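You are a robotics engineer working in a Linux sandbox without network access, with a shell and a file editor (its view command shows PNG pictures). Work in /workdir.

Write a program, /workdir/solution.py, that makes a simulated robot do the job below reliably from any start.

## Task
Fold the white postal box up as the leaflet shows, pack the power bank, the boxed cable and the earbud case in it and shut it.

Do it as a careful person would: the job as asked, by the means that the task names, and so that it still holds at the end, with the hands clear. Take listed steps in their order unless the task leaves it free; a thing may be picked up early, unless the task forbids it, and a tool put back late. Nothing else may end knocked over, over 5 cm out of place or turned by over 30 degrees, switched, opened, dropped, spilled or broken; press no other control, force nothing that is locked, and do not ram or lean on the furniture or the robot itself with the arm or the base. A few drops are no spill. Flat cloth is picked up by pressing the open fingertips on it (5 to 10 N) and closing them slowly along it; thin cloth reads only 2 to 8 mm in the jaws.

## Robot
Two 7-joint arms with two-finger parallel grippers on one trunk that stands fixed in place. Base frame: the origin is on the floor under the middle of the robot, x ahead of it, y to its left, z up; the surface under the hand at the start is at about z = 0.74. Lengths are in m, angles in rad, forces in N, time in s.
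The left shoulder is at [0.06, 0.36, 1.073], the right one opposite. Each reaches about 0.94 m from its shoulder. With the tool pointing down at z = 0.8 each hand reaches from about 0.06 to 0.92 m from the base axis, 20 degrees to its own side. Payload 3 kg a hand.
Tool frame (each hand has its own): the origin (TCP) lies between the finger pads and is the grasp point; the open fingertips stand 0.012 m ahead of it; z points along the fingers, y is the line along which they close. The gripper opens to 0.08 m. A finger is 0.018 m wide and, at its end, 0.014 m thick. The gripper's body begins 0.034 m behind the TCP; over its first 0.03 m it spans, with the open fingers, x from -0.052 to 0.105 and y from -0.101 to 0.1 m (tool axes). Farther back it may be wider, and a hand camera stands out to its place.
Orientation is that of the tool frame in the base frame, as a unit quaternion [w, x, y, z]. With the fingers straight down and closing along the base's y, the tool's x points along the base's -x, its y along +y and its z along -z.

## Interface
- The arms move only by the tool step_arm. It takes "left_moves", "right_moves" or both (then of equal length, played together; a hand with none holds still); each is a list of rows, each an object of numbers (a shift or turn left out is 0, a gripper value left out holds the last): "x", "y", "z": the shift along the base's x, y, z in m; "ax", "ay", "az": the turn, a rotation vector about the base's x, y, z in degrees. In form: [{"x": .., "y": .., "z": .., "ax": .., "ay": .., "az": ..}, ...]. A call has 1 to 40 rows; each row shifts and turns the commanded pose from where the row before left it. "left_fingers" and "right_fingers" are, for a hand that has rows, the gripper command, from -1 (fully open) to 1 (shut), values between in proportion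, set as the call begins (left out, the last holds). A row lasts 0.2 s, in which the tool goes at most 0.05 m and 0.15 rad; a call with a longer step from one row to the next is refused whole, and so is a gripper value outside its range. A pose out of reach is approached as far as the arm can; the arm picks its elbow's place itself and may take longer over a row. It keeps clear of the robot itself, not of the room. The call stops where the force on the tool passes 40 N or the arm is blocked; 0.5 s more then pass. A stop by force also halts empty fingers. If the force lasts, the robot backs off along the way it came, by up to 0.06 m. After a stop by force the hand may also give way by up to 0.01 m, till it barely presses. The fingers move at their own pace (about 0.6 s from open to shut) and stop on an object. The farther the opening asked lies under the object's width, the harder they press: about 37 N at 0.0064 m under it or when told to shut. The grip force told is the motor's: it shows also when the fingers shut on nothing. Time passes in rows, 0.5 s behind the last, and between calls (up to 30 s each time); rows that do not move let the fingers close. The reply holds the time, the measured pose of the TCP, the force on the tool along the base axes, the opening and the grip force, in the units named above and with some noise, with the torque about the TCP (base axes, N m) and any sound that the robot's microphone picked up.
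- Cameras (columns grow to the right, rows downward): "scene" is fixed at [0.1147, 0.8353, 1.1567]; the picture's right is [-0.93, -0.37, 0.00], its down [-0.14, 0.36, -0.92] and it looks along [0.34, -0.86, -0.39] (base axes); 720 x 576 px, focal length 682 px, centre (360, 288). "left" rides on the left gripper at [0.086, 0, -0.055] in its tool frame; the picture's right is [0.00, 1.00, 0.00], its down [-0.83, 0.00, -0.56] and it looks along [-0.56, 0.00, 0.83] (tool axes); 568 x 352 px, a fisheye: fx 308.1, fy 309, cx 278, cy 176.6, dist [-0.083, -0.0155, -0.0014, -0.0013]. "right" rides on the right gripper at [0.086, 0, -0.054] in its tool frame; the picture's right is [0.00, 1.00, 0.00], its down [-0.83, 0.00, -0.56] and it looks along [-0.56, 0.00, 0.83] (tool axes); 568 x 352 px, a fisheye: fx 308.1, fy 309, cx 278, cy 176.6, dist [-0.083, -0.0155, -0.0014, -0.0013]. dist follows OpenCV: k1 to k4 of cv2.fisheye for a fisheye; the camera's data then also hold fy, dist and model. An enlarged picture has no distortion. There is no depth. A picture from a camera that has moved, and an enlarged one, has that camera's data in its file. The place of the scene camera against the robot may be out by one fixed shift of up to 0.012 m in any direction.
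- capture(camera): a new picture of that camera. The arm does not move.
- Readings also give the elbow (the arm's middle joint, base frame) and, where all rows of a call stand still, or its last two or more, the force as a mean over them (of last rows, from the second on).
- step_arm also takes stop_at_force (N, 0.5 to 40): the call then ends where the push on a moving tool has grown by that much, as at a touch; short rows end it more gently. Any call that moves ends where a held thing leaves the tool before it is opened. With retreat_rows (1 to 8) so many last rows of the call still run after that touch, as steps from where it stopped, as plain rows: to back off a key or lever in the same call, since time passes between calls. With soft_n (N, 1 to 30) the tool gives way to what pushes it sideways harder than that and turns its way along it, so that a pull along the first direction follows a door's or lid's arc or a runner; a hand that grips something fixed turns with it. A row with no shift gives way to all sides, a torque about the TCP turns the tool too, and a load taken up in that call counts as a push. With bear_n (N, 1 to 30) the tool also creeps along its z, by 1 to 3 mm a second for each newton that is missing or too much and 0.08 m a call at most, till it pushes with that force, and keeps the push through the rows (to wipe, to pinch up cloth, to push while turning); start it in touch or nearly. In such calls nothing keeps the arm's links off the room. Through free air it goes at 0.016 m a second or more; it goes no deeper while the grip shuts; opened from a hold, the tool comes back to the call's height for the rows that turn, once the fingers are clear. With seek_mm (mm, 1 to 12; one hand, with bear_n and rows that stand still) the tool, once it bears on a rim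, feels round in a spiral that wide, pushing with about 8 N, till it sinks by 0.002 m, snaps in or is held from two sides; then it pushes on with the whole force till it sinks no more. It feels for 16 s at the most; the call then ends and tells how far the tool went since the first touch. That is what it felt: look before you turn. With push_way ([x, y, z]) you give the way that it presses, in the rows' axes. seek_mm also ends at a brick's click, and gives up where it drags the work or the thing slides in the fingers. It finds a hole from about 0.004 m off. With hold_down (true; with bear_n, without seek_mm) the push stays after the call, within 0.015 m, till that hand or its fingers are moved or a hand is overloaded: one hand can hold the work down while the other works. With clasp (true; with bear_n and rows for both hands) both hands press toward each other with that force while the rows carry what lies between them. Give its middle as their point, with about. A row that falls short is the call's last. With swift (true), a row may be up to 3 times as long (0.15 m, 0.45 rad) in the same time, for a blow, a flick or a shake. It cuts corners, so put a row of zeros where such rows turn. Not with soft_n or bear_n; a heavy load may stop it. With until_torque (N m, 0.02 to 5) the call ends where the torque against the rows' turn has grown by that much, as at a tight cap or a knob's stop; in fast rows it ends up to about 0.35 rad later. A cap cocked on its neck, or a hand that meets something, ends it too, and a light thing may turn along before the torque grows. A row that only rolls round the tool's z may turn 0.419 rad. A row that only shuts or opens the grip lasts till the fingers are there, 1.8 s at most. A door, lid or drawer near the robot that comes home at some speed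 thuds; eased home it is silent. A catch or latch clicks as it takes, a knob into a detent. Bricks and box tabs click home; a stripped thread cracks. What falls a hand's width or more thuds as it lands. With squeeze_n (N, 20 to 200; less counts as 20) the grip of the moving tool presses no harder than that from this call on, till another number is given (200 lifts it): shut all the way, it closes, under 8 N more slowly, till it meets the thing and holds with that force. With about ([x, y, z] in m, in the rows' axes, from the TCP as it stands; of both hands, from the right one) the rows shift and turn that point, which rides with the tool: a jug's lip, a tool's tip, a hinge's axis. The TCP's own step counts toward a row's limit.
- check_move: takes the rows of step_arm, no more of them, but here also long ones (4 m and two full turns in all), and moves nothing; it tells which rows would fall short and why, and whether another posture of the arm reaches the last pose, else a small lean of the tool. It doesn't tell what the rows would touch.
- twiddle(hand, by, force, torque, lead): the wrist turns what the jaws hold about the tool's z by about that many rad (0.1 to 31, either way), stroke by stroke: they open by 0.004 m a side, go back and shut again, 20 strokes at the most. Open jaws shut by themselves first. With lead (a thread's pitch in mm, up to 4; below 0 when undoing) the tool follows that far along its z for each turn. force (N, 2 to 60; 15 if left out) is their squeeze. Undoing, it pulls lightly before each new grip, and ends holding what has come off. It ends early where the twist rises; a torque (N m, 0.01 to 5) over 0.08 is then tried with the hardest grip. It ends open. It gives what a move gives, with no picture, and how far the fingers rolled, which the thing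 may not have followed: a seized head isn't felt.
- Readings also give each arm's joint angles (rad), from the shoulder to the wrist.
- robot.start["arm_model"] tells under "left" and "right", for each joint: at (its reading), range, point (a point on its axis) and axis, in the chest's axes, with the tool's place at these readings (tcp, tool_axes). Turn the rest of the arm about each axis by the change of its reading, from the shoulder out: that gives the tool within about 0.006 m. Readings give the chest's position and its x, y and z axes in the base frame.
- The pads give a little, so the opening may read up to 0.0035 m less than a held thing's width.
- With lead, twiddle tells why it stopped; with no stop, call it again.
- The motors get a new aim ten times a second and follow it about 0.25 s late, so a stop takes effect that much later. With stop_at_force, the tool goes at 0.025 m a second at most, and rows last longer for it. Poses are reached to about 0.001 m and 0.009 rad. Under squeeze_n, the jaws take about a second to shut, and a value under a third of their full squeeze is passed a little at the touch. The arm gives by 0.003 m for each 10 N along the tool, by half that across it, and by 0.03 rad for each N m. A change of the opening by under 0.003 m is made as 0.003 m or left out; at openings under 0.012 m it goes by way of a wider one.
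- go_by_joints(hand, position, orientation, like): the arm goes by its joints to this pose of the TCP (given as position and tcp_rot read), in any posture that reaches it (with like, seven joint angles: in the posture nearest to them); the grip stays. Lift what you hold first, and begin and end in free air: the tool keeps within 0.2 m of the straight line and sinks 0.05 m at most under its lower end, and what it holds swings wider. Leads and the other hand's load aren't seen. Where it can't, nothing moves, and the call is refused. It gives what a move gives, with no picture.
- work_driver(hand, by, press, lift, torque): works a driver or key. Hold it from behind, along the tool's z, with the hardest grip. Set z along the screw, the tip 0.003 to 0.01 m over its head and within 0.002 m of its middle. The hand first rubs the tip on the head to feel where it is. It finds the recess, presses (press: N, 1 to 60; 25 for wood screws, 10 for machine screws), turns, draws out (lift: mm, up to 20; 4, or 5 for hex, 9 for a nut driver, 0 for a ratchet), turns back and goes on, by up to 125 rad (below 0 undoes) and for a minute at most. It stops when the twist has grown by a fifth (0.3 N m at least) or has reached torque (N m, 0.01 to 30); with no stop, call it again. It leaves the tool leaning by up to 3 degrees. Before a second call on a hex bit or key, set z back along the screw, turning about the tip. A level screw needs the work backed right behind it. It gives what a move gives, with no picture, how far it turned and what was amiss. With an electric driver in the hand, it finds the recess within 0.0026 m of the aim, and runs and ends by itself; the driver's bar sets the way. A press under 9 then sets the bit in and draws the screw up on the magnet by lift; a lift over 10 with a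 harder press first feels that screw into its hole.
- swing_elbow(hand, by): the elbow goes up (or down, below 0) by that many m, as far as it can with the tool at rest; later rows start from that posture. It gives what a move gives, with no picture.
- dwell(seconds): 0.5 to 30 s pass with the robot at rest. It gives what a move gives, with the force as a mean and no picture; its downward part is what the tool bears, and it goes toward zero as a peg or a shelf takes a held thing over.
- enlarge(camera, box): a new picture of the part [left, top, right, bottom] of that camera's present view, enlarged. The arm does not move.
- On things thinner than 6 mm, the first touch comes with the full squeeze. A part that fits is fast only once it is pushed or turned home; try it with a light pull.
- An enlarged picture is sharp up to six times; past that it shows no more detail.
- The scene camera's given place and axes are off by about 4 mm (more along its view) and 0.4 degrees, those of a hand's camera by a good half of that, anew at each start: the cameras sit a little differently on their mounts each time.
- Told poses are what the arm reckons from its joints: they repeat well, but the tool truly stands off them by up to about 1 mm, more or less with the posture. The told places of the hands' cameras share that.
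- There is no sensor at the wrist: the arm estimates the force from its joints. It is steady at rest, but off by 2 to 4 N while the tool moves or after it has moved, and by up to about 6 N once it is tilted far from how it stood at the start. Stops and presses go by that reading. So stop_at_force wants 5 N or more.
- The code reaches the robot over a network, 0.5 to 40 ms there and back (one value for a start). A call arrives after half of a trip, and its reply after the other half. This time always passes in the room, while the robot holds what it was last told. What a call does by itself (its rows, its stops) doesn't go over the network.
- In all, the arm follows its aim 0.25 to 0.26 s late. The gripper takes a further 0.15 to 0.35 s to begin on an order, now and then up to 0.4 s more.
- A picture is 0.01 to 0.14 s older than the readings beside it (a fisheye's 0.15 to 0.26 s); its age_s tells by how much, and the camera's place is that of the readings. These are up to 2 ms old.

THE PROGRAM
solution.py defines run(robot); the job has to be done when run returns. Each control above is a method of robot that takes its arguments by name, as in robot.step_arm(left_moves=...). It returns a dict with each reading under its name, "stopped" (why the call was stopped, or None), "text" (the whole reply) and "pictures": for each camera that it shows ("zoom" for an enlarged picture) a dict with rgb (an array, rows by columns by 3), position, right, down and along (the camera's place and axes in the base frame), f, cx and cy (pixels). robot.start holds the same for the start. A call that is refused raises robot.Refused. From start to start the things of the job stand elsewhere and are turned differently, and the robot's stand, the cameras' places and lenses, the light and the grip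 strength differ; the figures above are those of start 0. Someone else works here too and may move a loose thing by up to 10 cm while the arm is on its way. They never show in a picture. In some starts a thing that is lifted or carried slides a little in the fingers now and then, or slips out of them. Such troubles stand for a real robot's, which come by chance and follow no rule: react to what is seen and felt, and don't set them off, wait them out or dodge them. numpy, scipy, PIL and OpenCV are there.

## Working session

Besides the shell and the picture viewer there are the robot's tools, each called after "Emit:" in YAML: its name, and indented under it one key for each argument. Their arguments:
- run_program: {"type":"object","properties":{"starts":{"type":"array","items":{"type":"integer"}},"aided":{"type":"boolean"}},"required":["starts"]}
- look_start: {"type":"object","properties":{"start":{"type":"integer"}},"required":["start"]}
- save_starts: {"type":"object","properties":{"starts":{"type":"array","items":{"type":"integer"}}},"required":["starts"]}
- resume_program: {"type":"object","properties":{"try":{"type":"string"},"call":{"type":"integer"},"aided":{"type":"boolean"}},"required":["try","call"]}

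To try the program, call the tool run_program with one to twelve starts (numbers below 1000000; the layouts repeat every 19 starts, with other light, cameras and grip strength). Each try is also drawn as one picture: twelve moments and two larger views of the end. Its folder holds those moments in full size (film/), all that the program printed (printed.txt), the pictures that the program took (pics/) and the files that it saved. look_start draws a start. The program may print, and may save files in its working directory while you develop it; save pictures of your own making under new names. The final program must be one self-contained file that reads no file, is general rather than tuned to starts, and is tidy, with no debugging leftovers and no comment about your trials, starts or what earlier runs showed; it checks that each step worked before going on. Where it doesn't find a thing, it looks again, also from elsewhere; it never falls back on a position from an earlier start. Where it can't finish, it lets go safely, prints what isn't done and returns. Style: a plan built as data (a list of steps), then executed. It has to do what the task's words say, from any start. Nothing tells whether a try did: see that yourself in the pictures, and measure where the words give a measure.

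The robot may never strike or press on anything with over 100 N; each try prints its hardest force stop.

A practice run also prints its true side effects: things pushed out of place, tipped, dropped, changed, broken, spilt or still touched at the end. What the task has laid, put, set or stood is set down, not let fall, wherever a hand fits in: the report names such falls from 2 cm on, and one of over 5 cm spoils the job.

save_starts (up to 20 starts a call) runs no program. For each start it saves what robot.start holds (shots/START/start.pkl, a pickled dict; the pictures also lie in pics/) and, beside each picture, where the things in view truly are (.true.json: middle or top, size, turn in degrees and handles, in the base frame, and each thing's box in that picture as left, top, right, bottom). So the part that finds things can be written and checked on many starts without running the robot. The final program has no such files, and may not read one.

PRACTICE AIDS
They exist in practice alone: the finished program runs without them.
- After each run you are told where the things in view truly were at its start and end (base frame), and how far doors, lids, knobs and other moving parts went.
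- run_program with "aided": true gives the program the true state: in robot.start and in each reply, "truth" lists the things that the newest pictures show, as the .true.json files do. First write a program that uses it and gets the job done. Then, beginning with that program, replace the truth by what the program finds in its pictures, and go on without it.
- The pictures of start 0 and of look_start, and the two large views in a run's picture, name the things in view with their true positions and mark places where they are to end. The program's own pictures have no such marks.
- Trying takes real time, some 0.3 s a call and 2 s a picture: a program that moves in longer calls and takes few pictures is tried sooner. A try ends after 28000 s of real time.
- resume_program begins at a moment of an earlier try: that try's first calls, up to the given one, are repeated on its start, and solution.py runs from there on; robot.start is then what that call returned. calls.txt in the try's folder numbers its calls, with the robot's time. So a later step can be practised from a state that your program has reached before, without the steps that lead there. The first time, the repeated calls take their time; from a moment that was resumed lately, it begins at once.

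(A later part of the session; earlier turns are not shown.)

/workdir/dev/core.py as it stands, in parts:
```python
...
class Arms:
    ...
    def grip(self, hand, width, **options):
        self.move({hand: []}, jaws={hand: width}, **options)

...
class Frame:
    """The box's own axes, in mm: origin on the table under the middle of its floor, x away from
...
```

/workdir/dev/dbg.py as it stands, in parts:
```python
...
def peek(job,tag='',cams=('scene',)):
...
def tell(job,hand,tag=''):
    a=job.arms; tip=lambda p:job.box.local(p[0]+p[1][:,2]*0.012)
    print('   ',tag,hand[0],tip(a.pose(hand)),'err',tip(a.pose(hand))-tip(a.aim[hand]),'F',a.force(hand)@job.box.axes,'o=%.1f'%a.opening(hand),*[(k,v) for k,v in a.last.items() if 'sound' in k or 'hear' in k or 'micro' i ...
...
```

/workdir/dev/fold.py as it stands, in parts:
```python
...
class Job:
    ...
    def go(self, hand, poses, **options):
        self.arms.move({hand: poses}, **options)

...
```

```bash
cd /workdir && ls -la . dev && cat mk.sh && cat dev/core.py dev/dbg.py dev/fold.py
```

```text
.:
total 56
drwxr-xr-x  8 agent agent  4096 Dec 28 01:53 .
drwxr-xr-x 22 root  root   4096 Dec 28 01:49 ..
drwxr-xr-x  2 agent agent  4096 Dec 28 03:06 __pycache__
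drwxr-xr-x  2 agent agent  4096 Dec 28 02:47 dev
-rwxr-xr-x  1 agent agent    83 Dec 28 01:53 mk.sh
drwxr-xr-x  2 agent agent  4096 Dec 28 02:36 pics
drwxr-xr-x 26 agent agent  4096 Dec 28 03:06 runs
drwxr-xr-x 21 agent agent  4096 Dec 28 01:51 shots
-rw-r--r--  1 agent agent 16213 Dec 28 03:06 solution.py
drwxr-xr-x  3 agent agent  4096 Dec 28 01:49 start0
-rw-r--r--  1 agent agent   812 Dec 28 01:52 summ.py

dev:
total 100
drwxr-xr-x 2 agent agent 4096 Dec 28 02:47 .
drwxr-xr-x 8 agent agent 4096 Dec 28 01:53 ..
-rw-r--r-- 1 agent agent 4958 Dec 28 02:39 core.py
-rw-r--r-- 1 agent agent 4899 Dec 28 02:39 core_old.py
-rw-r--r-- 1 agent agent 2440 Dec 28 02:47 dbg.py
-rw-r--r-- 1 agent agent 1459 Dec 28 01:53 e1.py
-rw-r--r-- 1 agent agent 1743 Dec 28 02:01 e2.py
-rw-r--r-- 1 agent agent 1320 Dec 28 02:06 e3.py
-rw-r--r-- 1 agent agent  425 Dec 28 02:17 e4.py
-rw-r--r-- 1 agent agent 1493 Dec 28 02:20 e5.py
-rw-r--r-- 1 agent agent  502 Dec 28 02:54 e6.py
-rw-r--r-- 1 agent agent  849 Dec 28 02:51 e7.py
-rw-r--r-- 1 agent agent  200 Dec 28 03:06 e8.py
-rw-r--r-- 1 agent agent 8615 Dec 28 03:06 fold.py
-rw-r--r-- 1 agent agent 3057 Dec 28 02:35 kin.py
-rw-r--r-- 1 agent agent 1091 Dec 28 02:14 lay.py
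-rw-r--r-- 1 agent agent 2863 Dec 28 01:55 lib0.py
-rw-r--r-- 1 agent agent  494 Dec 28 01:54 o1.py
-rw-r--r-- 1 agent agent  577 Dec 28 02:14 o2.py
-rw-r--r-- 1 agent agent  836 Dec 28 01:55 piv.py
-rw-r--r-- 1 agent agent  977 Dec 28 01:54 vis0.py
#!/bin/bash
cd /workdir; cat "$@" > solution.py; python3 -m py_compile solution.py
"""Fold the postal box, pack the three things in it and shut it."""
import cv2
import numpy as np
from scipy.spatial.transform import Rotation

HANDS = ("left", "right")
TABLE_Z = 0.74
DOWN = np.diag([-1.0, 1.0, -1.0])
TIP = 12            # the fingertips stand this far ahead of the TCP


def sin(degrees):
    return np.sin(np.radians(degrees))


def cos(degrees):
    return np.cos(np.radians(degrees))


def turn(axis, degrees):
    return Rotation.from_euler(axis, degrees, degrees=True).as_matrix()


def steps(first, last, most):
    """Values from first to last, both included, at most `most` apart."""
    return np.linspace(first, last, int(np.ceil(abs(last - first) / most)) + 1)


class Failed(Exception):
    """A step did not do what it should."""


# ---------------------------------------------------------------- moving the arms

class Arms:
    """Turns lists of poses (place in m, rotation matrix) into rows for step_arm."""

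    def __init__(self, robot):
        self.robot = robot
        self.last = robot.start
        self.aim = {hand: self.pose(hand) for hand in HANDS}

    def pose(self, hand):
        w, x, y, z = self.last[hand + "_tcp_rot"]
        return np.array(self.last[hand + "_position"]), Rotation.from_quat([x, y, z, w]).as_matrix()

    def force(self, hand):
        return np.array(self.last[hand + "_force"])

    def opening(self, hand):
        return 1000 * self.last[hand + "_opening"]

    def rows(self, hand, poses, pace, spin):
        """The poses passed row by row, no more than `pace` mm and `spin` degrees apart."""
        out, (p, r) = [], self.aim[hand]
        for q, s in poses:
            w = Rotation.from_matrix(s @ r.T).as_rotvec()
            n = int(np.ceil(max(1e-6, 1000 * np.linalg.norm(q - p) / pace, np.degrees(np.linalg.norm(w)) / spin)))
            out += [(p + (q - p) * k / n, Rotation.from_rotvec(w * k / n).as_matrix() @ r) for k in range(1, n + 1)]
            p, r = q, s
        return out

    def deltas(self, hand, path):
        out, (p, r) = [], self.aim[hand]
        for q, s in path:
            w = Rotation.from_matrix(s @ r.T).as_rotvec(degrees=True)
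            out.append(dict(zip(("x", "y", "z", "ax", "ay", "az"), map(float, (*(q - p), *w)))))
            p, r = q, s
        return out

    def move(self, goals, pace=40, spin=8, jaws=None, rest=0, **options):
        """Takes each hand of `goals` through its poses; `jaws` gives openings in mm."""
        paths = {hand: self.rows(hand, poses or [self.aim[hand]], pace, spin) for hand, poses in goals.items()}
        length = max(map(len, paths.values())) + rest
        paths = {hand: path + [path[-1]] * (length - len(path)) for hand, path in paths.items()}
        for hand, width in (jaws or {}).items():
            options[hand + "_fingers"] = float(1 - width / 40)
        for i in range(0, length, 40):
            moves = {hand + "_moves": self.deltas(hand, path[i:i + 40]) for hand, path in paths.items()}
            self.last = self.robot.step_arm(**moves, **options)
            trouble = self.last["stopped"] or next((v for k, v in self.last.items() if "out of reach" in k), None)
            if trouble:
                self.aim.update({hand: self.pose(hand) for hand in paths})
                raise Failed("the arm stopped: %s" % trouble)
            self.aim.update({hand: path[i:i + 40][-1] for hand, path in paths.items()})

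    def grip(self, hand, width, **options):
        self.move({hand: []}, jaws={hand: width}, **options)

    def wait(self, seconds):
        self.last = self.robot.dwell(seconds=seconds)


class Frame:
    """The box's own axes, in mm: origin on the table under the middle of its floor, x away from
    the robot, y toward the lid. With the lid on the robot's right they are a mirror image, and
    the two arms swap their parts."""

    def __init__(self, x, y, yaw, table=TABLE_Z):
        self.x, self.y, self.yaw, self.table = x, y, yaw, table
        self.mirror = 1 if cos(yaw) > 0 else -1
        self.origin = np.array([x, y, table])
        self.axes = turn("z", yaw) @ np.diag([self.mirror, 1, 1])
        self.lid_hand, self.front_hand = HANDS[::self.mirror]

    def world(self, point):
        return self.origin + np.asarray(point, float) @ self.axes.T / 1000

    def local(self, point):
        return 1000 * (np.asarray(point, float) - self.origin) @ self.axes

    def pose(self, point, yaw, lean=(0, 0), part=(0, 0)):
        """The tool's pose that puts a part of the fingertips at `point`. The fingers point down, the
        camera is toward -x turned by `yaw`, and the wrist leans toward +x and +y by `lean` degrees.
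        `part` is the way from the middle of the tips to that part, before the leaning."""
        tilt = turn("y", lean[0]) @ turn("x", -lean[1])
        place = np.asarray(point, float) - tilt @ [*part, -TIP]
        return self.world(place), self.axes @ tilt @ turn("z", yaw) @ DOWN @ np.diag([1, self.mirror, 1])

# ---- debugging helpers
np.set_printoptions(precision=1, suppress=True, linewidth=200)
PIV={'inner wall':(0,-.1285),'wall top':(0,-.1216),'front wall':(0,-.0766),'right front ear':(.1247,-.0731),'left front ear':(-.1247,-.0731),'right lid wing':(.097,.1933),'left lid wing':(-.097,.1933),'right back ear':(.1247,.0731),'left back ear':(-.1247,.0731),'right side':(.1016,0),'left side':(-.1016,0),'lid':(0,.1216),'lid flap':(0,.2646),'back wall':(0,.0766)}
def true_frame(th):
    A=[(0,0)];Bq=[th['white postal box']['centre'][:2]]
    for k,v in PIV.items():
        t=th.get('white postal box '+k)
        if t and t['pivot'][2]<0.7435: A.append(v);Bq.append(t['pivot'][:2])
    if len(A)<4: return Frame(*Bq[0],th['white postal box']['yaw'])
    A=np.array(A);Bq=np.array(Bq);a=A-A.mean(0);b=Bq-Bq.mean(0)
    yaw=np.degrees(np.arctan2((a[:,0]*b[:,1]-a[:,1]*b[:,0]).sum(),(a*b).sum()))
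    return Frame(*(Bq.mean(0)-turn('z',yaw)[:2,:2]@A.mean(0)),yaw)
def peek(job,tag='',cams=('scene',)):
    T={}
    for c in cams:
        if c=='zoom':
            sc=job.robot.start['pictures']['scene'] if 'scene' in job.robot.start.get('pictures',{}) else job.robot.capture(camera='scene')['pictures']['scene']
            d=job.box.world([0,20,30])-sc['position']; z=d@sc['along']; u,v=sc['cx']+sc['f']*(d@sc['right'])/z, sc['cy']+sc['f']*(d@sc['down'])/z; w=sc['f']*0.2/z
            r=job.robot.enlarge(camera='scene',box=[max(0,int(u-w)),max(0,int(v-w*.8)),min(720,int(u+w)),min(576,int(v+w*.8))])
        else: r=job.robot.capture(camera=c)
        for t in r.get('truth',[]): T[t['name']]=t
    bx=T.get('white postal box')
    ab=lambda k:''.join(w[0] if i<len(k.split())-1 else w[:4] for i,w in enumerate(k.split()))
    print('  ##',tag,'t=%.0f'%job.arms.last['clock'],bx and (job.box.local(bx['centre']),bx['yaw'],bx['tilt']),' '.join('%s=%.0f'%(ab(k[17:]),t['now']) for k,t in T.items() if 'now' in t and abs(t['now'])>1))
    return T
def tell(job,hand,tag=''):
    a=job.arms; tip=lambda p:job.box.local(p[0]+p[1][:,2]*0.012)
    print('   ',tag,hand[0],tip(a.pose(hand)),'err',tip(a.pose(hand))-tip(a.aim[hand]),'F',a.force(hand)@job.box.axes,'o=%.1f'%a.opening(hand),*[(k,v) for k,v in a.last.items() if 'sound' in k or 'hear' in k or 'micro' in k])
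def resync(job,hands=HANDS,dz=0.03):
    a=job.arms; a.last=job.robot.step_arm(**{h+'_moves':[{'z':dz/3}]*3+[{}]*2 for h in hands})
    a.aim.update({h:a.pose(h) for h in hands})

# ---------------------------------------------------------------- the folding moves

HALF = 1.4          # half the card's thickness; the creases lie this high over the table
SAFE = 80           # fingertips travel at this height


def chain(lengths, angles):
    """The end of a row of panels folded by `angles`: how far out, how high, and its slope."""
    slopes = np.cumsum(angles)
    return np.dot(lengths, cos(slopes)), np.dot(lengths, sin(slopes)), slopes[-1]


class Flap:
    """A flap's place, and how the outer finger's pad meets its edge."""

    def __init__(self, box, hinge, out, yaw, aside, width=80):
        self.box, self.hinge, self.out = box, np.array(hinge), np.array(out)
        self.yaw, self.aside, self.width = yaw, aside, width

    def pose(self, along, up, tilt=2.5):
        camera = -np.array([cos(self.yaw), sin(self.yaw)])
        part = self.width / 2 * self.out + 8.5 * np.sign(self.aside) * camera
        return self.box.pose((*(self.hinge + along * self.out), up), self.yaw, self.aside * camera + tilt * self.out, part)


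class Job:
    def __init__(self, robot):
        self.robot = robot
        self.arms = Arms(robot)
        self.box = None

    def go(self, hand, poses, **options):
        self.arms.move({hand: poses}, **options)

    def rise(self, hand, height=SAFE, **options):
        place, rot = self.arms.aim[hand]
        place = np.array([*place[:2], max(place[2], self.box.table + (height + TIP) / 1000)])
        self.go(hand, [(place, rot)], **options)

    def aside(self, pose, y):
        """The same pose at travelling height in the lane at y."""
        x, _, z = self.box.local(pose[0])
        return self.box.world((x, y, max(z, SAFE + TIP))), pose[1]

    def leave(self, hand, lane):
        self.rise(hand)
        self.go(hand, [self.aside(self.arms.aim[hand], lane)])

    def hold(self, hand, x, y, yaw, lean=(0, 0), force=28, width=80):
        pose = self.box.pose
        self.go(hand, [pose((x, y, SAFE), yaw, lean), pose((x, y, 14), yaw, lean)], jaws={hand: width})
        free = self.arms.force(hand)
        self.go(hand, [pose((x, y, 2.8 - 0.22 * force), yaw, lean)], pace=4, rest=1)
        for _ in range(3):
            lack = [0, 0, force] - (self.arms.force(hand) - free * [1, 1, 0])
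            if np.abs(lack).max() < 3:
                break
            place, rot = self.arms.aim[hand]
            self.go(hand, [(place - lack * [0.0003, 0.0003, 0.00025], rot)], pace=3, rest=1)
        self.anchor = hand, self.arms.pose(hand), self.box
        tell(self, hand, 'hold')

    def follow_holder(self):
        hand, (place, rot), box = self.anchor
        now, turned = self.arms.pose(hand)
        spin = Rotation.from_matrix(turned @ rot.T).as_rotvec(degrees=True)[2]
        origin = now + TIP / 1000 * turned[:, 2] + turn("z", spin) @ (box.origin - place - TIP / 1000 * rot[:, 2])
        self.box = Frame(*origin[:2], box.yaw + spin, box.table)

    def lift_flap(self, hand, flap, edges, push, lane):
        """Pushes the pad against the flap's edge and takes the edge up with it by friction."""
        length, out = edges[0][0], self.box.axes @ [*flap.out, 0]
        above = flap.pose(length + 6, SAFE)
        self.go(hand, [self.aside(above, lane), above, flap.pose(length + 6, 9)], jaws={hand: flap.width})
        free = self.arms.force(hand)
        self.go(hand, [flap.pose(length + 5, -1)], pace=3)
        inset, held = 0.3 * push, 0
        for along, up, slope in edges:
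            for _ in range(2 if up else 4):
                self.go(hand, [flap.pose(along - inset * cos(slope), up - 1 - inset * sin(slope))], pace=4 if up else 2)
                felt = (self.arms.force(hand) - free) @ (out * cos(slope) + [0, 0, sin(slope)])
                tell(self, hand, 'slope %.0f inset %.1f felt %.1f' % (slope, inset, felt))
                if felt > push - 2 or (up and felt < 4):
                    break
                inset += min(0.5 * (push - felt), 4)
            if felt < 4:
                break
            held = slope
        peek(self, 'up')
        self.go(hand, [flap.pose(length + 8, up)], pace=10)
        self.follow_holder()
        return held

    def push_flap(self, hand, flap, length, last, dwell):
        """Pushes a flap that stands a little open on to `last` degrees and lets it come back."""
        radius = length - 8

        def behind(a):
            if a <= 90:
                return flap.pose((length - 3) * cos(a) + HALF * sin(a), max(2.0, HALF + length * sin(a) - 8 - 6 * cos(a)))
            return flap.pose(radius * cos(a) + HALF * sin(a), HALF + radius * sin(a) - HALF * cos(a))

        self.go(hand, [flap.pose(length + 8, 20), flap.pose(length + 8, 3)], pace=12)
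        self.go(hand, [behind(a) for a in steps(18, last, 7)], pace=7)
        tell(self, hand, 'over')
        if dwell:
            self.arms.wait(dwell)
        self.go(hand, [behind(a) for a in steps(last, max(10, last * 0.5 - 12), 12)[1:]], pace=15)
        self.follow_holder()

    def fold_side(self, side):
        hand = self.box.front_hand
        self.lift_flap(hand, Flap(self.box, (101.6 * side, -35), (side, 0), 90, 22), [chain([45], [a]) for a in range(0, 51, 10)], 17, -110)
        peek(self, 'lifted')
        self.push_flap(hand, Flap(self.box, (101.6 * side, -60), (side, 0), 90, 20), 45, 154, 9)
        self.leave(hand, -110)

    def fold_ear(self, side, end, last):
        """end: -1 for a front ear, 1 for a back ear."""
        hand = self.box.front_hand if end < 0 else self.box.lid_hand

        def behind(a, gap=0, z=22):
            off = 17 * abs(cos(a)) + 9 * abs(sin(a)) + HALF + gap
            inward, outward = 36 * sin(a) - off * cos(a), 36 * cos(a) + off * sin(a)
            return self.box.pose((side * (103 - inward), end * (73.1 + outward), z), -90 * end, (0, 10 * end))

        self.go(hand, [behind(0, 16, SAFE), behind(0, 16)], jaws={hand: 0})
        self.go(hand, [behind(a) for a in steps(0, last, 10)], pace=9)
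        self.arms.wait(4)
        self.go(hand, [behind(a) for a in steps(last, 60, 15)[1:]], pace=15)
        self.leave(hand, 110 * end)

    def raise_front(self):
        hand, panels = self.box.front_hand, (45, 6.9, 43.5)
        edges = [chain(panels, (0.9 * min(a, 10), a, a)) for a in range(0, 29, 4)]
        self.lift_flap(hand, Flap(self.box, (0, -76.6), (0, -1), 0, 0), edges, 19, -160)
        peek(self, 'front lifted')
        flap = Flap(self.box, (0, -76.6), (0, -1), 0, 0, 45)
        path = []
        for a in steps(0, 60, 4):
            along, up, _ = chain(panels, (a, 6 + min(a, 12), 6 + min(a, 12)))
            path.append(flap.pose(along - 3, max(4.5, up - 9), min(15 + 0.5 * a, 35)))
        self.go(hand, [flap.pose(106, 20, 15), flap.pose(106, 4.5, 15)], pace=12, jaws={hand: 45})
        self.go(hand, path, pace=7)
        tell(self, hand, 'front up'); peek(self, 'front up')
        self.go(hand, [flap.pose(70, 70, 30), flap.pose(100, 55, 20)], pace=15)
        self.rise(hand)
        self.follow_holder()
        peek(self, 'front rests')

    def roll_front(self):
        hand, pose, width = self.box.front_hand, self.box.pose, 48

        def behind(*angles, gap=0, lift=0):
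            along, up, slope = chain((45, 6.9, 34), angles)
            lean = np.interp(slope, (40, 90), (20, 35))
            off = HALF + 7 * abs(sin(slope + lean))
            return pose((0, -76.6 - along - off * sin(slope) - gap, HALF + up - off * cos(slope) + lift), 0, (0, -lean), (0, width / 2 + 7))

        self.go(hand, [behind(20, 6, 6, gap=24, lift=40), behind(20, 6, 6, gap=24)], pace=20, jaws={hand: width})
        self.go(hand, [behind(20, 6, 6)] + [behind(a, 16, 16) for a in steps(25, 90, 5)], pace=9)
        tell(self, hand, 'upright'); peek(self, 'upright')
        for a0 in (16, 47):
            self.go(hand, [behind(90, a, 16) for a in steps(a0, a0 + 31, 8)], pace=6)
            tell(self, hand, 'over'); peek(self, 'over', ('zoom',))
        self.leave(self.box.lid_hand, 140)
        for a in (15, 30, 45, 60, 75, 90):
            y, z = -69.7 + 33 * cos(a) + HALF * sin(a), 46.4 - 33 * sin(a) + HALF * cos(a)
            lean = max(0, 35 - a * 35 / 60)
            width = (y + 78.5) / cos(lean)
            self.go(hand, [pose((0, y, z), 0, (0, -lean), (0, width / 2))], pace=4, spin=3, jaws={hand: max(width, 12.5)})
            tell(self, hand, 'roll %d' % a); peek(self, 'roll')
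        self.arms.grip(hand, 0, squeeze_n=25, rest=5)
        tell(self, hand, 'pinch'); peek(self, 'pinch', ('zoom',))
        self.arms.grip(hand, 40, rest=3)
        peek(self, 'open', ('zoom',))
```

```bash
cd /workdir && cat dev/e6.py dev/e8.py && cat runs/025_start5/printed.txt | cut -c1-260 | tail -70
```

```text
def run(robot):
    j=Job(robot); j.box=true_frame({t['name']:t for t in robot.start['truth']}); b=j.box
    print(b.x,b.y,b.yaw)
    j.arms.move({b.front_hand:[b.pose((0,-150,200),90)],b.lid_hand:[b.pose((0,100,200),-90)]})
    j.hold(b.lid_hand,0,43,-90,(0,4))
    for s in (1,-1):
        j.fold_side(s); peek(j,'side')
    for s in (1,-1):
        j.fold_ear(s,-1,150); peek(j,'ear')
    j.go(b.front_hand,[b.pose((0,-170,SAFE),90),b.pose((0,-170,SAFE),0)])
    j.raise_front()
    j.roll_front()

def run(robot):
    j=Job(robot); j.box=Frame(0.4549,0.0445,2.0); b=j.box; a=j.arms
    L,W=b.lid_hand,b.front_hand
    resync(j,[W],0.01); j.anchor=L,a.pose(L),b
    j.raise_front(); j.roll_front()
    slope 0 inset 5.7 felt 13.0 r [   0.5 -131.     2. ] err [ 0.5 -4.7  1.3] F [ -2.  -11.1   3.3] o=79.9
    slope 0 inset 8.7 felt 18.3 r [   0.6 -129.8    1.9] err [ 0.6 -6.5  1.2] F [ -0.8 -16.5   3.9] o=79.9
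    slope 12 inset 8.7 felt 16.5 r [   0.1 -128.7    9.9] err [ 0.1 -6.3 -1.6] F [  2.  -15.   -0.5] o=79.9
    slope 12 inset 10.0 felt 18.2 r [   0.4 -128.4    9.5] err [ 0.4 -7.2 -1.7] F [  0.9 -16.9  -1.3] o=79.9
    slope 23 inset 10.0 felt 18.9 r [   0.6 -125.3   20.8] err [ 0.6 -6.6 -0.6] F [ -0.2 -17.4   2.5] o=79.9
    slope 33 inset 10.0 felt 16.1 r [   0.8 -121.7   29.2] err [ 0.8 -6.1  0.7] F [  1.6 -14.8   3.5] o=79.9
    slope 33 inset 11.5 felt 17.0 r [   0.6 -121.2   28.2] err [ 0.6 -6.8  0.5] F [ -0.4 -15.8   3.5] o=79.9
    slope 41 inset 12.5 felt 20.4 r [   0.7 -116.2   33.7] err [ 0.7 -5.4  2.6] F [ -2.8 -18.3   7.4] o=79.9
    slope 49 inset 12.5 felt 15.3 r [   0.7 -113.    37. ] err [ 0.7 -5.5  2.5] F [ -0.9 -13.2   6.8] o=79.9
    slope 49 inset 14.3 felt 20.4 r [   0.7 -112.8   36.7] err [ 0.7 -6.5  3.5] F [ -3.2 -14.8  12.1] o=79.9
    slope 57 inset 14.3 felt 17.5 r [   0.7 -108.3   40.1] err [ 0.7 -5.6  4.1] F [ -1.1 -12.9  10.8] o=79.9
    slope 65 inset 14.3 felt 18.1 r [   0.9 -103.3   42.8] err [ 0.9 -4.4  4.4] F [ -1.2 -10.9  13.6] o=79.9
  ## up t=122 (array([0.2, 2.5, 1. ]), 2.0, 0) iwall=48 wtop=18 rfear=81 lfear=86 lside=78 rside=81 rbear=-6
  ## front lifted t=124 (array([ 0.3, -0.2,  1. ]), 2.0, 0) iwall=20 wtop=6 rfear=81 lfear=86 lside=78 rside=81 rbear=-6
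    front up r [ -0.3 -74.9  93.5] err [-0.3 -0.4  0.6] F [ 1.8 -3.4 -0.2] o=45.0
  ## front up t=130 (array([ 0.3, -0.2,  1. ]), 2.0, 0) iwall=38 wtop=17 fwall=56 lfear=86 rfear=81 lside=78 rside=81 rbear=-6
  ## front rests t=133 (array([-0.1, -0.4,  1. ]), 2.0, 0) iwall=21 wtop=8 fwall=24 lside=78 rside=81 rbear=-6 rfear=81 lfear=86
    upright r [  0.  -85.4  66.6] err [0.  0.2 0.4] F [ 2.5 -1.3 -0.1] o=47.9
  ## upright t=139 (array([-0.1, -0.4,  1. ]), 2.0, 0) iwall=31 wtop=13 fwall=85 rfear=88 lfear=88 lside=78 rside=80 rbear=-6
    over r [  0.1 -67.3  52.7] err [0.1 0.4 1.8] F [1.6 1.  5.2] o=48.2
  ## over t=141 (array([-0.1, -0.4,  1. ]), 2.0, 0) wtop=20 iwall=44 fwall=91 rfear=94 lfear=94 lside=78 rside=80 rbear=-6
    over r [ -0.  -62.2  39.1] err [-0.  -1.3  5.7] F [-2.  -4.6 16.1] o=48.6
  ## over t=143 (array([-0.1, -0.4,  1. ]), 2.0, 0) wtop=24 iwall=65 fwall=92 rfear=104 lfear=101 lside=79 rside=80 rbear=-6
    roll 15 r [  1.6 -59.6  39.2] err [ 1.6 -1.6 10.1] F [-4.5 -8.8 21.3] o=45.7
  ## roll t=146 (array([1.1, 2.6, 1. ]), 2.0, 0) wtop=24 iwall=72 fwall=92 rfear=102 lfear=102 rside=81 lside=80 rbear=-6
    roll 30 r [  2.2 -58.5  40.2] err [ 2.2  1.  15.1] F [-6.1 -7.7 33.3] o=40.3
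  ## roll t=147 (array([1.1, 3.6, 1. ]), 3.0, 0) wtop=22 iwall=80 fwall=92 rfear=101 lfear=100 rside=82 lside=82 rbear=-6
    roll 45 r [  0.9 -59.2  25.5] err [0.9 2.8 4. ] F [ 0.1  3.  10. ] o=33.5
  ## roll t=149 (array([1.1, 2.6, 1. ]), 2.0, 0) iwall=106 wtop=27 fwall=91 lfear=92 rfear=92 lside=84 rside=84 rbear=-6
    roll 60 r [  0.7 -62.6  23.5] err [0.7 2.6 5. ] F [-2.2  0.1 11.3] o=28.1
  ## roll t=150 (array([1. , 1.6, 1. ]), 2.0, 0) iwall=112 fwall=89 wtop=32 lfear=90 rfear=90 lside=85 rside=85 rbear=-6
    roll 75 r [  0.7 -65.5  22.4] err [0.7 3.7 7.5] F [-2.3  3.4 14.5] o=22.0
  ## roll t=151 (array([1. , 1.6, 1. ]), 2.0, 0) iwall=117 fwall=90 wtop=36 lfear=90 rfear=90 lside=86 rside=86 rbear=-6
Traceback (most recent call last):
  File "solution.py", line 333, in run
    j.raise_front(); j.roll_front()
                     ~~~~~~~~~~~~^^
  File "solution.py", line 322, in roll_front
    self.go(hand, [pose((0, y, z), 0, (0, -lean), (0, width / 2))], pace=4, spin=3, jaws={hand: max(width, 12.5)})
    ~~~~~~~^^^^^^^^^^^^^^^^^^^^^^^^^^^^^^^^^^^^^^^^^^^^^^^^^^^^^^^^^^^^^^^^^^^^^^^^^^^^^^^^^^^^^^^^^^^^^^^^^^^^^^^
  File "solution.py", line 184, in go
    self.arms.move({hand: poses}, **options)
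    ~~~~~~~~~~~~~~^^^^^^^^^^^^^^^^^^^^^^^^^^
  File "solution.py", line 84, in move
    raise Failed("the arm stopped: %s" % trouble)
<run_path>.Failed: the arm stopped: stopped in row 2 (right hand): the held thing left the tool; the commanded pose is now the measured one
```

```bash
cd /workdir && ls runs/025_start5 runs/025_start5/pics runs/025_start5/film | head -80; tail -30 runs/025_start5/calls.txt | cut -c1-200
```

```text
runs/025_start5:
calls.txt
film
film.png
pics
printed.txt
solution.py

runs/025_start5/film:
00_102s.png
01_109s.png
02_121s.png
03_122s.png
04_130s.png
05_133s.png
06_141s.png
07_143s.png
08_147s.png
09_149s.png
10_151s.png
11_153s.png

runs/025_start5/pics:
084_scene.json
084_scene.png
086_scene.json
086_scene.png
089_scene.json
089_scene.png
092_scene.json
092_scene.png
095_scene.json
095_scene.png
097_scene.json
097_scene.png
098_zoom.json
098_zoom.png
100_scene.json
100_scene.png
101_zoom.json
101_zoom.png
105_scene.json
105_scene.png
107_scene.json
107_scene.png
109_scene.json
109_scene.png
111_scene.json
111_scene.png
113_scene.json
113_scene.png
67 123.8 s step_arm
68 123.8 s capture
69 125.4 s step_arm
70 130.1 s step_arm
71 130.2 s capture
72 132.1 s step_arm
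73 132.9 s step_arm
74 132.9 s capture
75 134.7 s step_arm
76 138.8 s step_arm
77 138.9 s capture
78 141.0 s step_arm
79 141.1 s capture
80 141.1 s enlarge
81 142.7 s step_arm
82 142.7 s capture
83 142.7 s enlarge
84 143.9 s step_arm
85 145.0 s step_arm
86 146.1 s step_arm
87 146.2 s capture
88 147.3 s step_arm
89 147.4 s capture
90 148.6 s step_arm
91 148.7 s capture
92 149.8 s step_arm
93 149.9 s capture
94 150.8 s step_arm
95 150.9 s capture
96 153.0 s step_arm
```

View /workdir/start0/pics/000_scene.png

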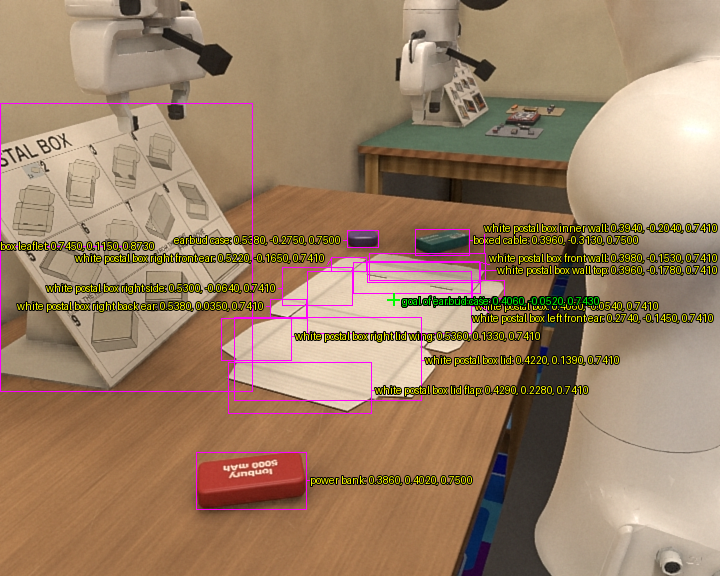

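View /workdir/runs/025_start5/pics/101_zoom.png

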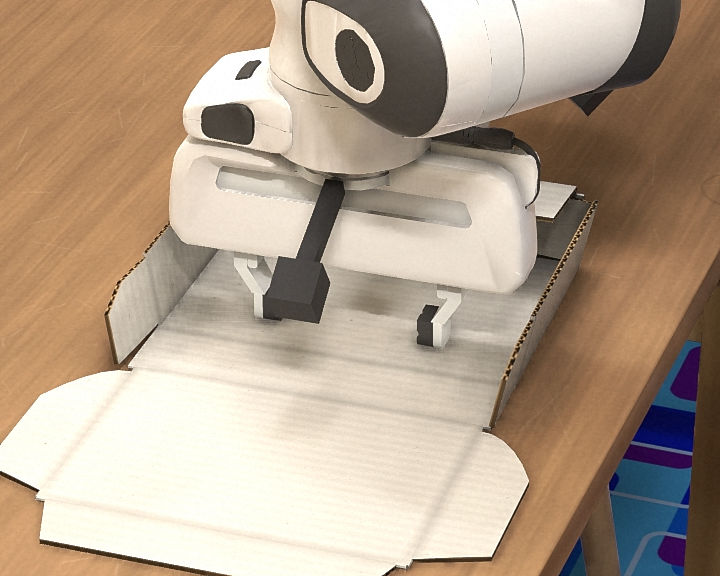

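View /workdir/runs/025_start5/film.png

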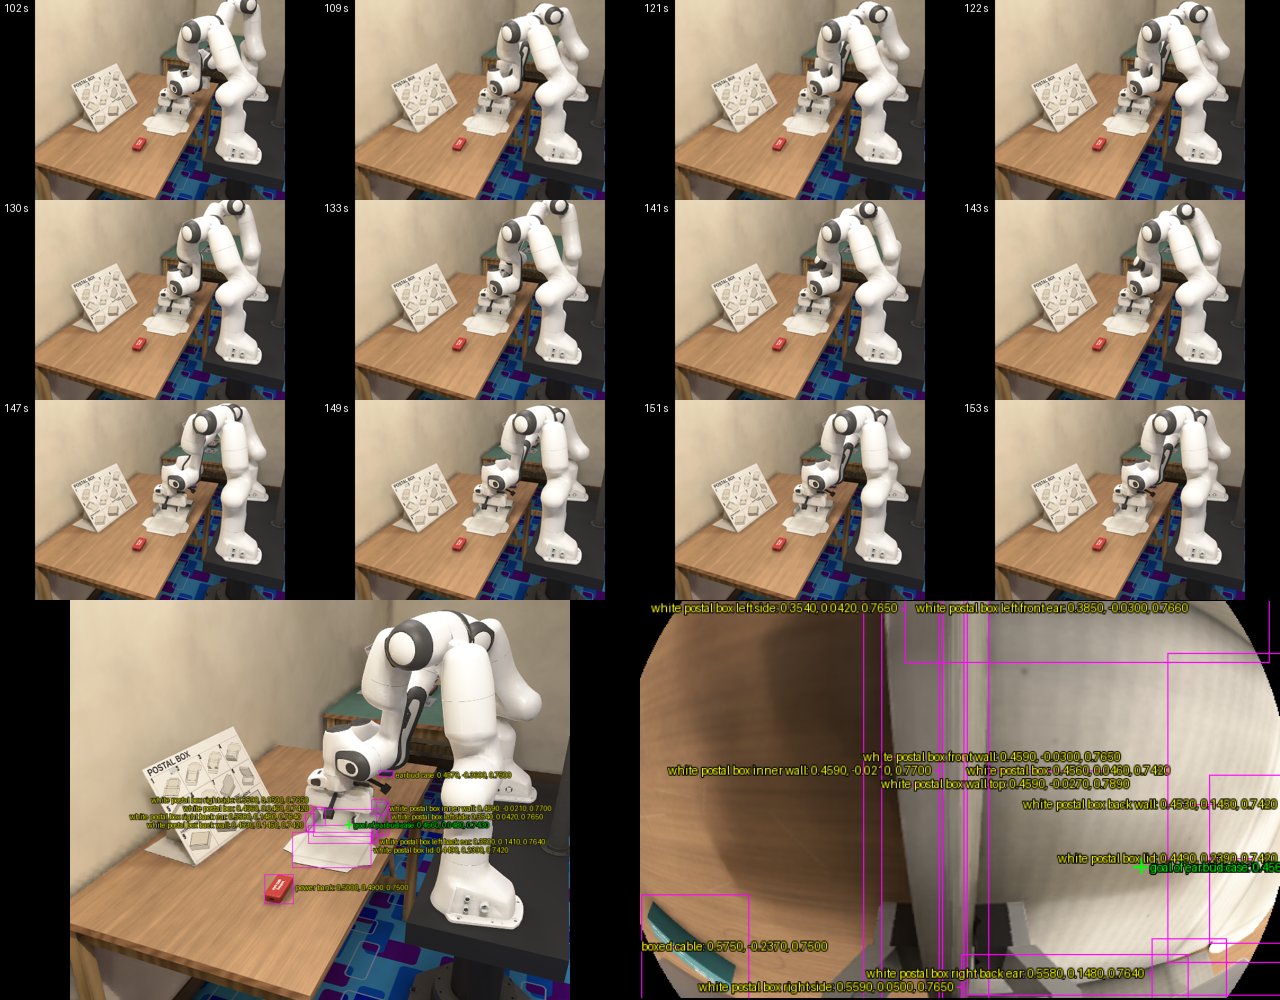

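```bash
cd /workdir && cat > dev/e9.py <<'EOF'

def run(robot):
    j=Job(robot); j.box=Frame(0.4559,0.0461,2.0); b=j.box; a=j.arms
    W=b.front_hand
    C=('right',)
    tell(j,W,'start'); peek(j,'s',C)
    a.grip(W,0,squeeze_n=25,rest=5); tell(j,W,'pinch'); peek(j,'pinch',C)
    for k in range(3):
        p,r=a.aim[W]
        try: j.go(W,[(p-[0,0,.003],r)],pace=1.5)
        except Failed as e: print(e)
        tell(j,W,'down'); peek(j,'down',C)
    a.grip(W,0,squeeze_n=60,rest=5); tell(j,W,'pinch'); peek(j,'pinch',C)
    a.grip(W,20,rest=3); tell(j,W,'open'); peek(j,'open',C)
    a.grip(W,50,rest=3); tell(j,W,'open'); peek(j,'open',('right','zoom'))
    print(a.last['text'])
EOF
./mk.sh dev/core.py dev/dbg.py dev/fold.py dev/e9.py
```

```text
(no output)
```

Emit:
resume_program:
  try: "025_start5"
  call: 96
  aided: true

```text
start 5: the program ran to its end; ended at 164 s after 17 calls; force stops 0; side effects: post box front is still touched; post box inner is still touched; picture: runs/026_start5/film.png
truly, at the start (base frame, m): white postal box middle [0.451, 0.046, 0.741], turned 2.0 degrees; power bank middle [0.5, 0.49, 0.75], turned 94.0 degrees; white postal box inside top [0.451, 0.047, 0.743], turned 2.0 degrees; boxed cable middle [0.575, -0.237, 0.75], turned 54.0 degrees; earbud case middle [0.457, -0.36, 0.75], turned -166.0 degrees; white postal box right lid wing middle [0.558, 0.246, 0.741], turned to 0.0 degrees (shut 90.0, open 0.0); box leaflet middle [0.844, 0.251, 0.873], turned -95.0 degrees; white postal box inner wall middle [0.457, -0.105, 0.741], turned to 0.0 degrees (shut 90.0, open 0.0); white postal box right back ear middle [0.572, 0.149, 0.741], turned to 0.0 degrees (shut 90.0, open 0.0); white postal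 box wall top middle [0.456, -0.079, 0.741], turned to -0.0 degrees (shut 90.0, open 0.0); white postal box right front ear middle [0.579, -0.052, 0.741], turned to -0.0 degrees (shut 90.0, open 0.0); white postal box front wall middle [0.455, -0.054, 0.741], turned to -0.0 degrees (shut 90.0, open 0.0); white postal box lid middle [0.444, 0.239, 0.741], turned to 0.0 degrees (shut 90.0, open 0.0); white postal box lid flap middle [0.441, 0.328, 0.741], turned to 0.0 degrees (shut 90.0, open 0.0); white postal box back wall middle [0.448, 0.145, 0.741], turned to -0.0 degrees (shut 90.0, open 0.0); white postal box right side middle [0.575, 0.05, 0.741], turned to 0.0 degrees (shut 90.0, open 0.0)
truly, at the end (base frame, m): white postal box middle [0.457, 0.048, 0.742], turned 2.0 degrees; power bank middle [0.5, 0.49, 0.75], turned 94.0 degrees; white postal box inside top [0.456, 0.049, 0.744], turned 2.0 degrees; boxed cable middle [0.575, -0.237, 0.75], turned 54.0 degrees; earbud case middle [0.457, -0.36, 0.75], turned -166.0 degrees; white postal box front wall middle [0.46, -0.041, 0.762], turned to 57.2 degrees (shut 90.0, open 0.0); white postal box inner wall middle [0.459, -0.032, 0.794], turned to 72.3 degrees (shut 90.0, open 0.0); white postal box wall top middle [0.46, -0.053, 0.784], turned to 32.7 degrees (shut 90.0, open 0.0); white postal box left front ear middle [0.384, -0.03, 0.768], turned to 85.5 degrees (shut 90.0, open 0.0); white postal box right front ear middle [0.535, -0.026, 0.768], turned to 84.0 degrees (shut 90.0, open 0.0); white postal box back wall middle [0.453, 0.147, 0.742], turned to 0.3 degrees (shut 90.0, open 0.0); white postal box lid middle [0.45, 0.241, 0.741], turned to 0.1 degrees (shut 90.0, open 0.0); white postal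 box left back ear middle [0.349, 0.143, 0.764], turned to -0.5 degrees (shut 90.0, open 0.0); white postal box left side middle [0.353, 0.044, 0.765], turned to 83.6 degrees (shut 90.0, open 0.0); white postal box right side middle [0.56, 0.052, 0.765], turned to 84.3 degrees (shut 90.0, open 0.0); white postal box right back ear middle [0.559, 0.15, 0.764], turned to -5.5 degrees (shut 90.0, open 0.0)
truly, parts that move: white postal box right lid wing turns from 90 (shut) to 0 (open) degrees: 0 at the start, 0 to 0 on the way, 0 at the end; white postal box inner wall turns from 90 (shut) to 0 (open) degrees: 0 at the start, 0 to 121.7 on the way, 72.3 at the end; white postal box right back ear turns from 90 (shut) to 0 (open) degrees: 0 at the start, -5.5 to 0 on the way, -5.5 at the end; white postal box wall top turns from 90 (shut) to 0 (open) degrees: -0 at the start, -0 to 59.6 on the way, 32.7 at the end; white postal box right front ear turns from 90 (shut) to 0 (open) degrees: -0 at the start, -0 to 103.6 on the way, 84 at the end; white postal box front wall turns from 90 (shut) to 0 (open) degrees: -0 at the start, -0.1 to 92.5 on the way, 57.2 at the end; white postal box lid turns from 90 (shut) to 0 (open) degrees: 0 at the start, 0 to 0.1 on the way, 0.1 at the end; white postal box lid flap turns from 90 (shut) to 0 (open) degrees: 0 at the start, 0 to 0 on the way, 0 at the end
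    start r [ -0.1 -71.2  17.4] err [0. 0. 0.] F [ 0.4 -0.9 -2.5] o=13.3
  ## s t=153 (array([ 0.1, -0.1,  2. ]), 2.0, 0) iwall=120 fwall=90 wtop=51 lfear=90 rfear=90 lside=87 rside=87 rbear=-6
    pinch r [ -0.1 -71.5  17. ] err [-0.  -0.2 -0.4] F [ 0.4 -0.9 -1.8] o=9.0
  ## pinch t=155 (array([0.2, 1.9, 2. ]), 2.0, 0) iwall=122 fwall=91 wtop=57 lfear=90 rfear=90 lside=88 rside=88 rbear=-6
    down r [  0.  -71.3  16.6] err [ 0.1 -0.   2.2] F [-1.1 -1.7  4. ] o=9.0
  ## down t=156 (array([0.2, 1.9, 2. ]), 2.0, 0) iwall=121 fwall=91 wtop=58 lfear=90 rfear=90 lside=88 rside=88 rbear=-6
    down r [  0.1 -71.2  16.5] err [0.2 0.1 5.1] F [-3.2 -3.5 11.4] o=9.0
  ## down t=157 (array([0.2, 1.9, 2. ]), 2.0, 0) iwall=120 fwall=91 wtop=59 lfear=90 rfear=90 lside=88 rside=88 rbear=-6
    down r [  0.1 -71.1  16.4] err [0.2 0.1 8. ] F [-5.5 -5.7 18.9] o=9.0
  ## down t=158 (array([0.2, 1.9, 2. ]), 2.0, 0) iwall=120 fwall=91 wtop=59 lfear=90 rfear=90 lside=88 rside=88 rbear=-6
    pinch r [  0.3 -71.1  16.4] err [0.4 0.2 8. ] F [-5.5 -5.4 18.8] o=9.0
  ## pinch t=160 (array([0.2, 1.9, 2. ]), 2.0, 0) iwall=120 fwall=91 wtop=60 lfear=90 rfear=90 lside=88 rside=88 rbear=-6
    open r [  0.3 -71.1  16.7] err [0.4 0.2 8.3] F [ 1.6  0.2 -1. ] o=20.2
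  ## open t=163 (array([ 1. , -2.1,  2. ]), 2.0, 0) iwall=111 fwall=89 wtop=50 lfear=90 rfear=90 lside=88 rside=88 rbear=-6
    open r [  0.4 -71.1  15.6] err [0.5 0.2 7.2] F [ 0.9  0.9 -1.2] o=50.0
  ## open t=164 (array([1.2, 1.9, 2. ]), 2.0, 0) fwall=57 iwall=72 wtop=33 lfear=86 rfear=84 lside=84 rside=84 rbear=-6
clock: 164.4
left_position: [0.4456, 0.1878, 0.8226]
left_tcp_rot: [0.025, 0.694, 0.72, -0.024]
left_force: [-0.1, 0.4, 0.2]
left_mean force: [-0.13, 0.39, 0.19]
left_wrist_torque: [-0.02, 0.01, 0.07]
left_opening: 0.0799
left_grasp_force: 0.1
left_joint angles: [0.087, 0.185, 0.305, 2.667, 0.021, 0.269, -1.166]
left_elbow: [0.193, 0.3231, 1.3691]
right_position: [0.4587, -0.0249, 0.7676]
right_tcp_rot: [0.002, -0.017, 1.0, 0.0]
right_force: [0.9, 0.9, -1.2]
right_mean force: [1.1, 0.49, -0.8]
right_wrist_torque: [0.11, 0.27, 0.08]
right_opening: 0.05
right_grasp_force: 0.2
right_joint angles: [0.988, 0.529, -0.243, 2.281, 0.346, 0.361, 0.419]
right_elbow: [0.202, -0.1801, 1.305]
right joints allow a turn about the tool's z of: [2.094, -5.061]
chest position: [0.0001, 0.0, 1.0729]
chest axes: [[1.0, 0.0, 0.0], [0.0, 1.0, 0.0], [0.0, 0.0, 1.0]]
```

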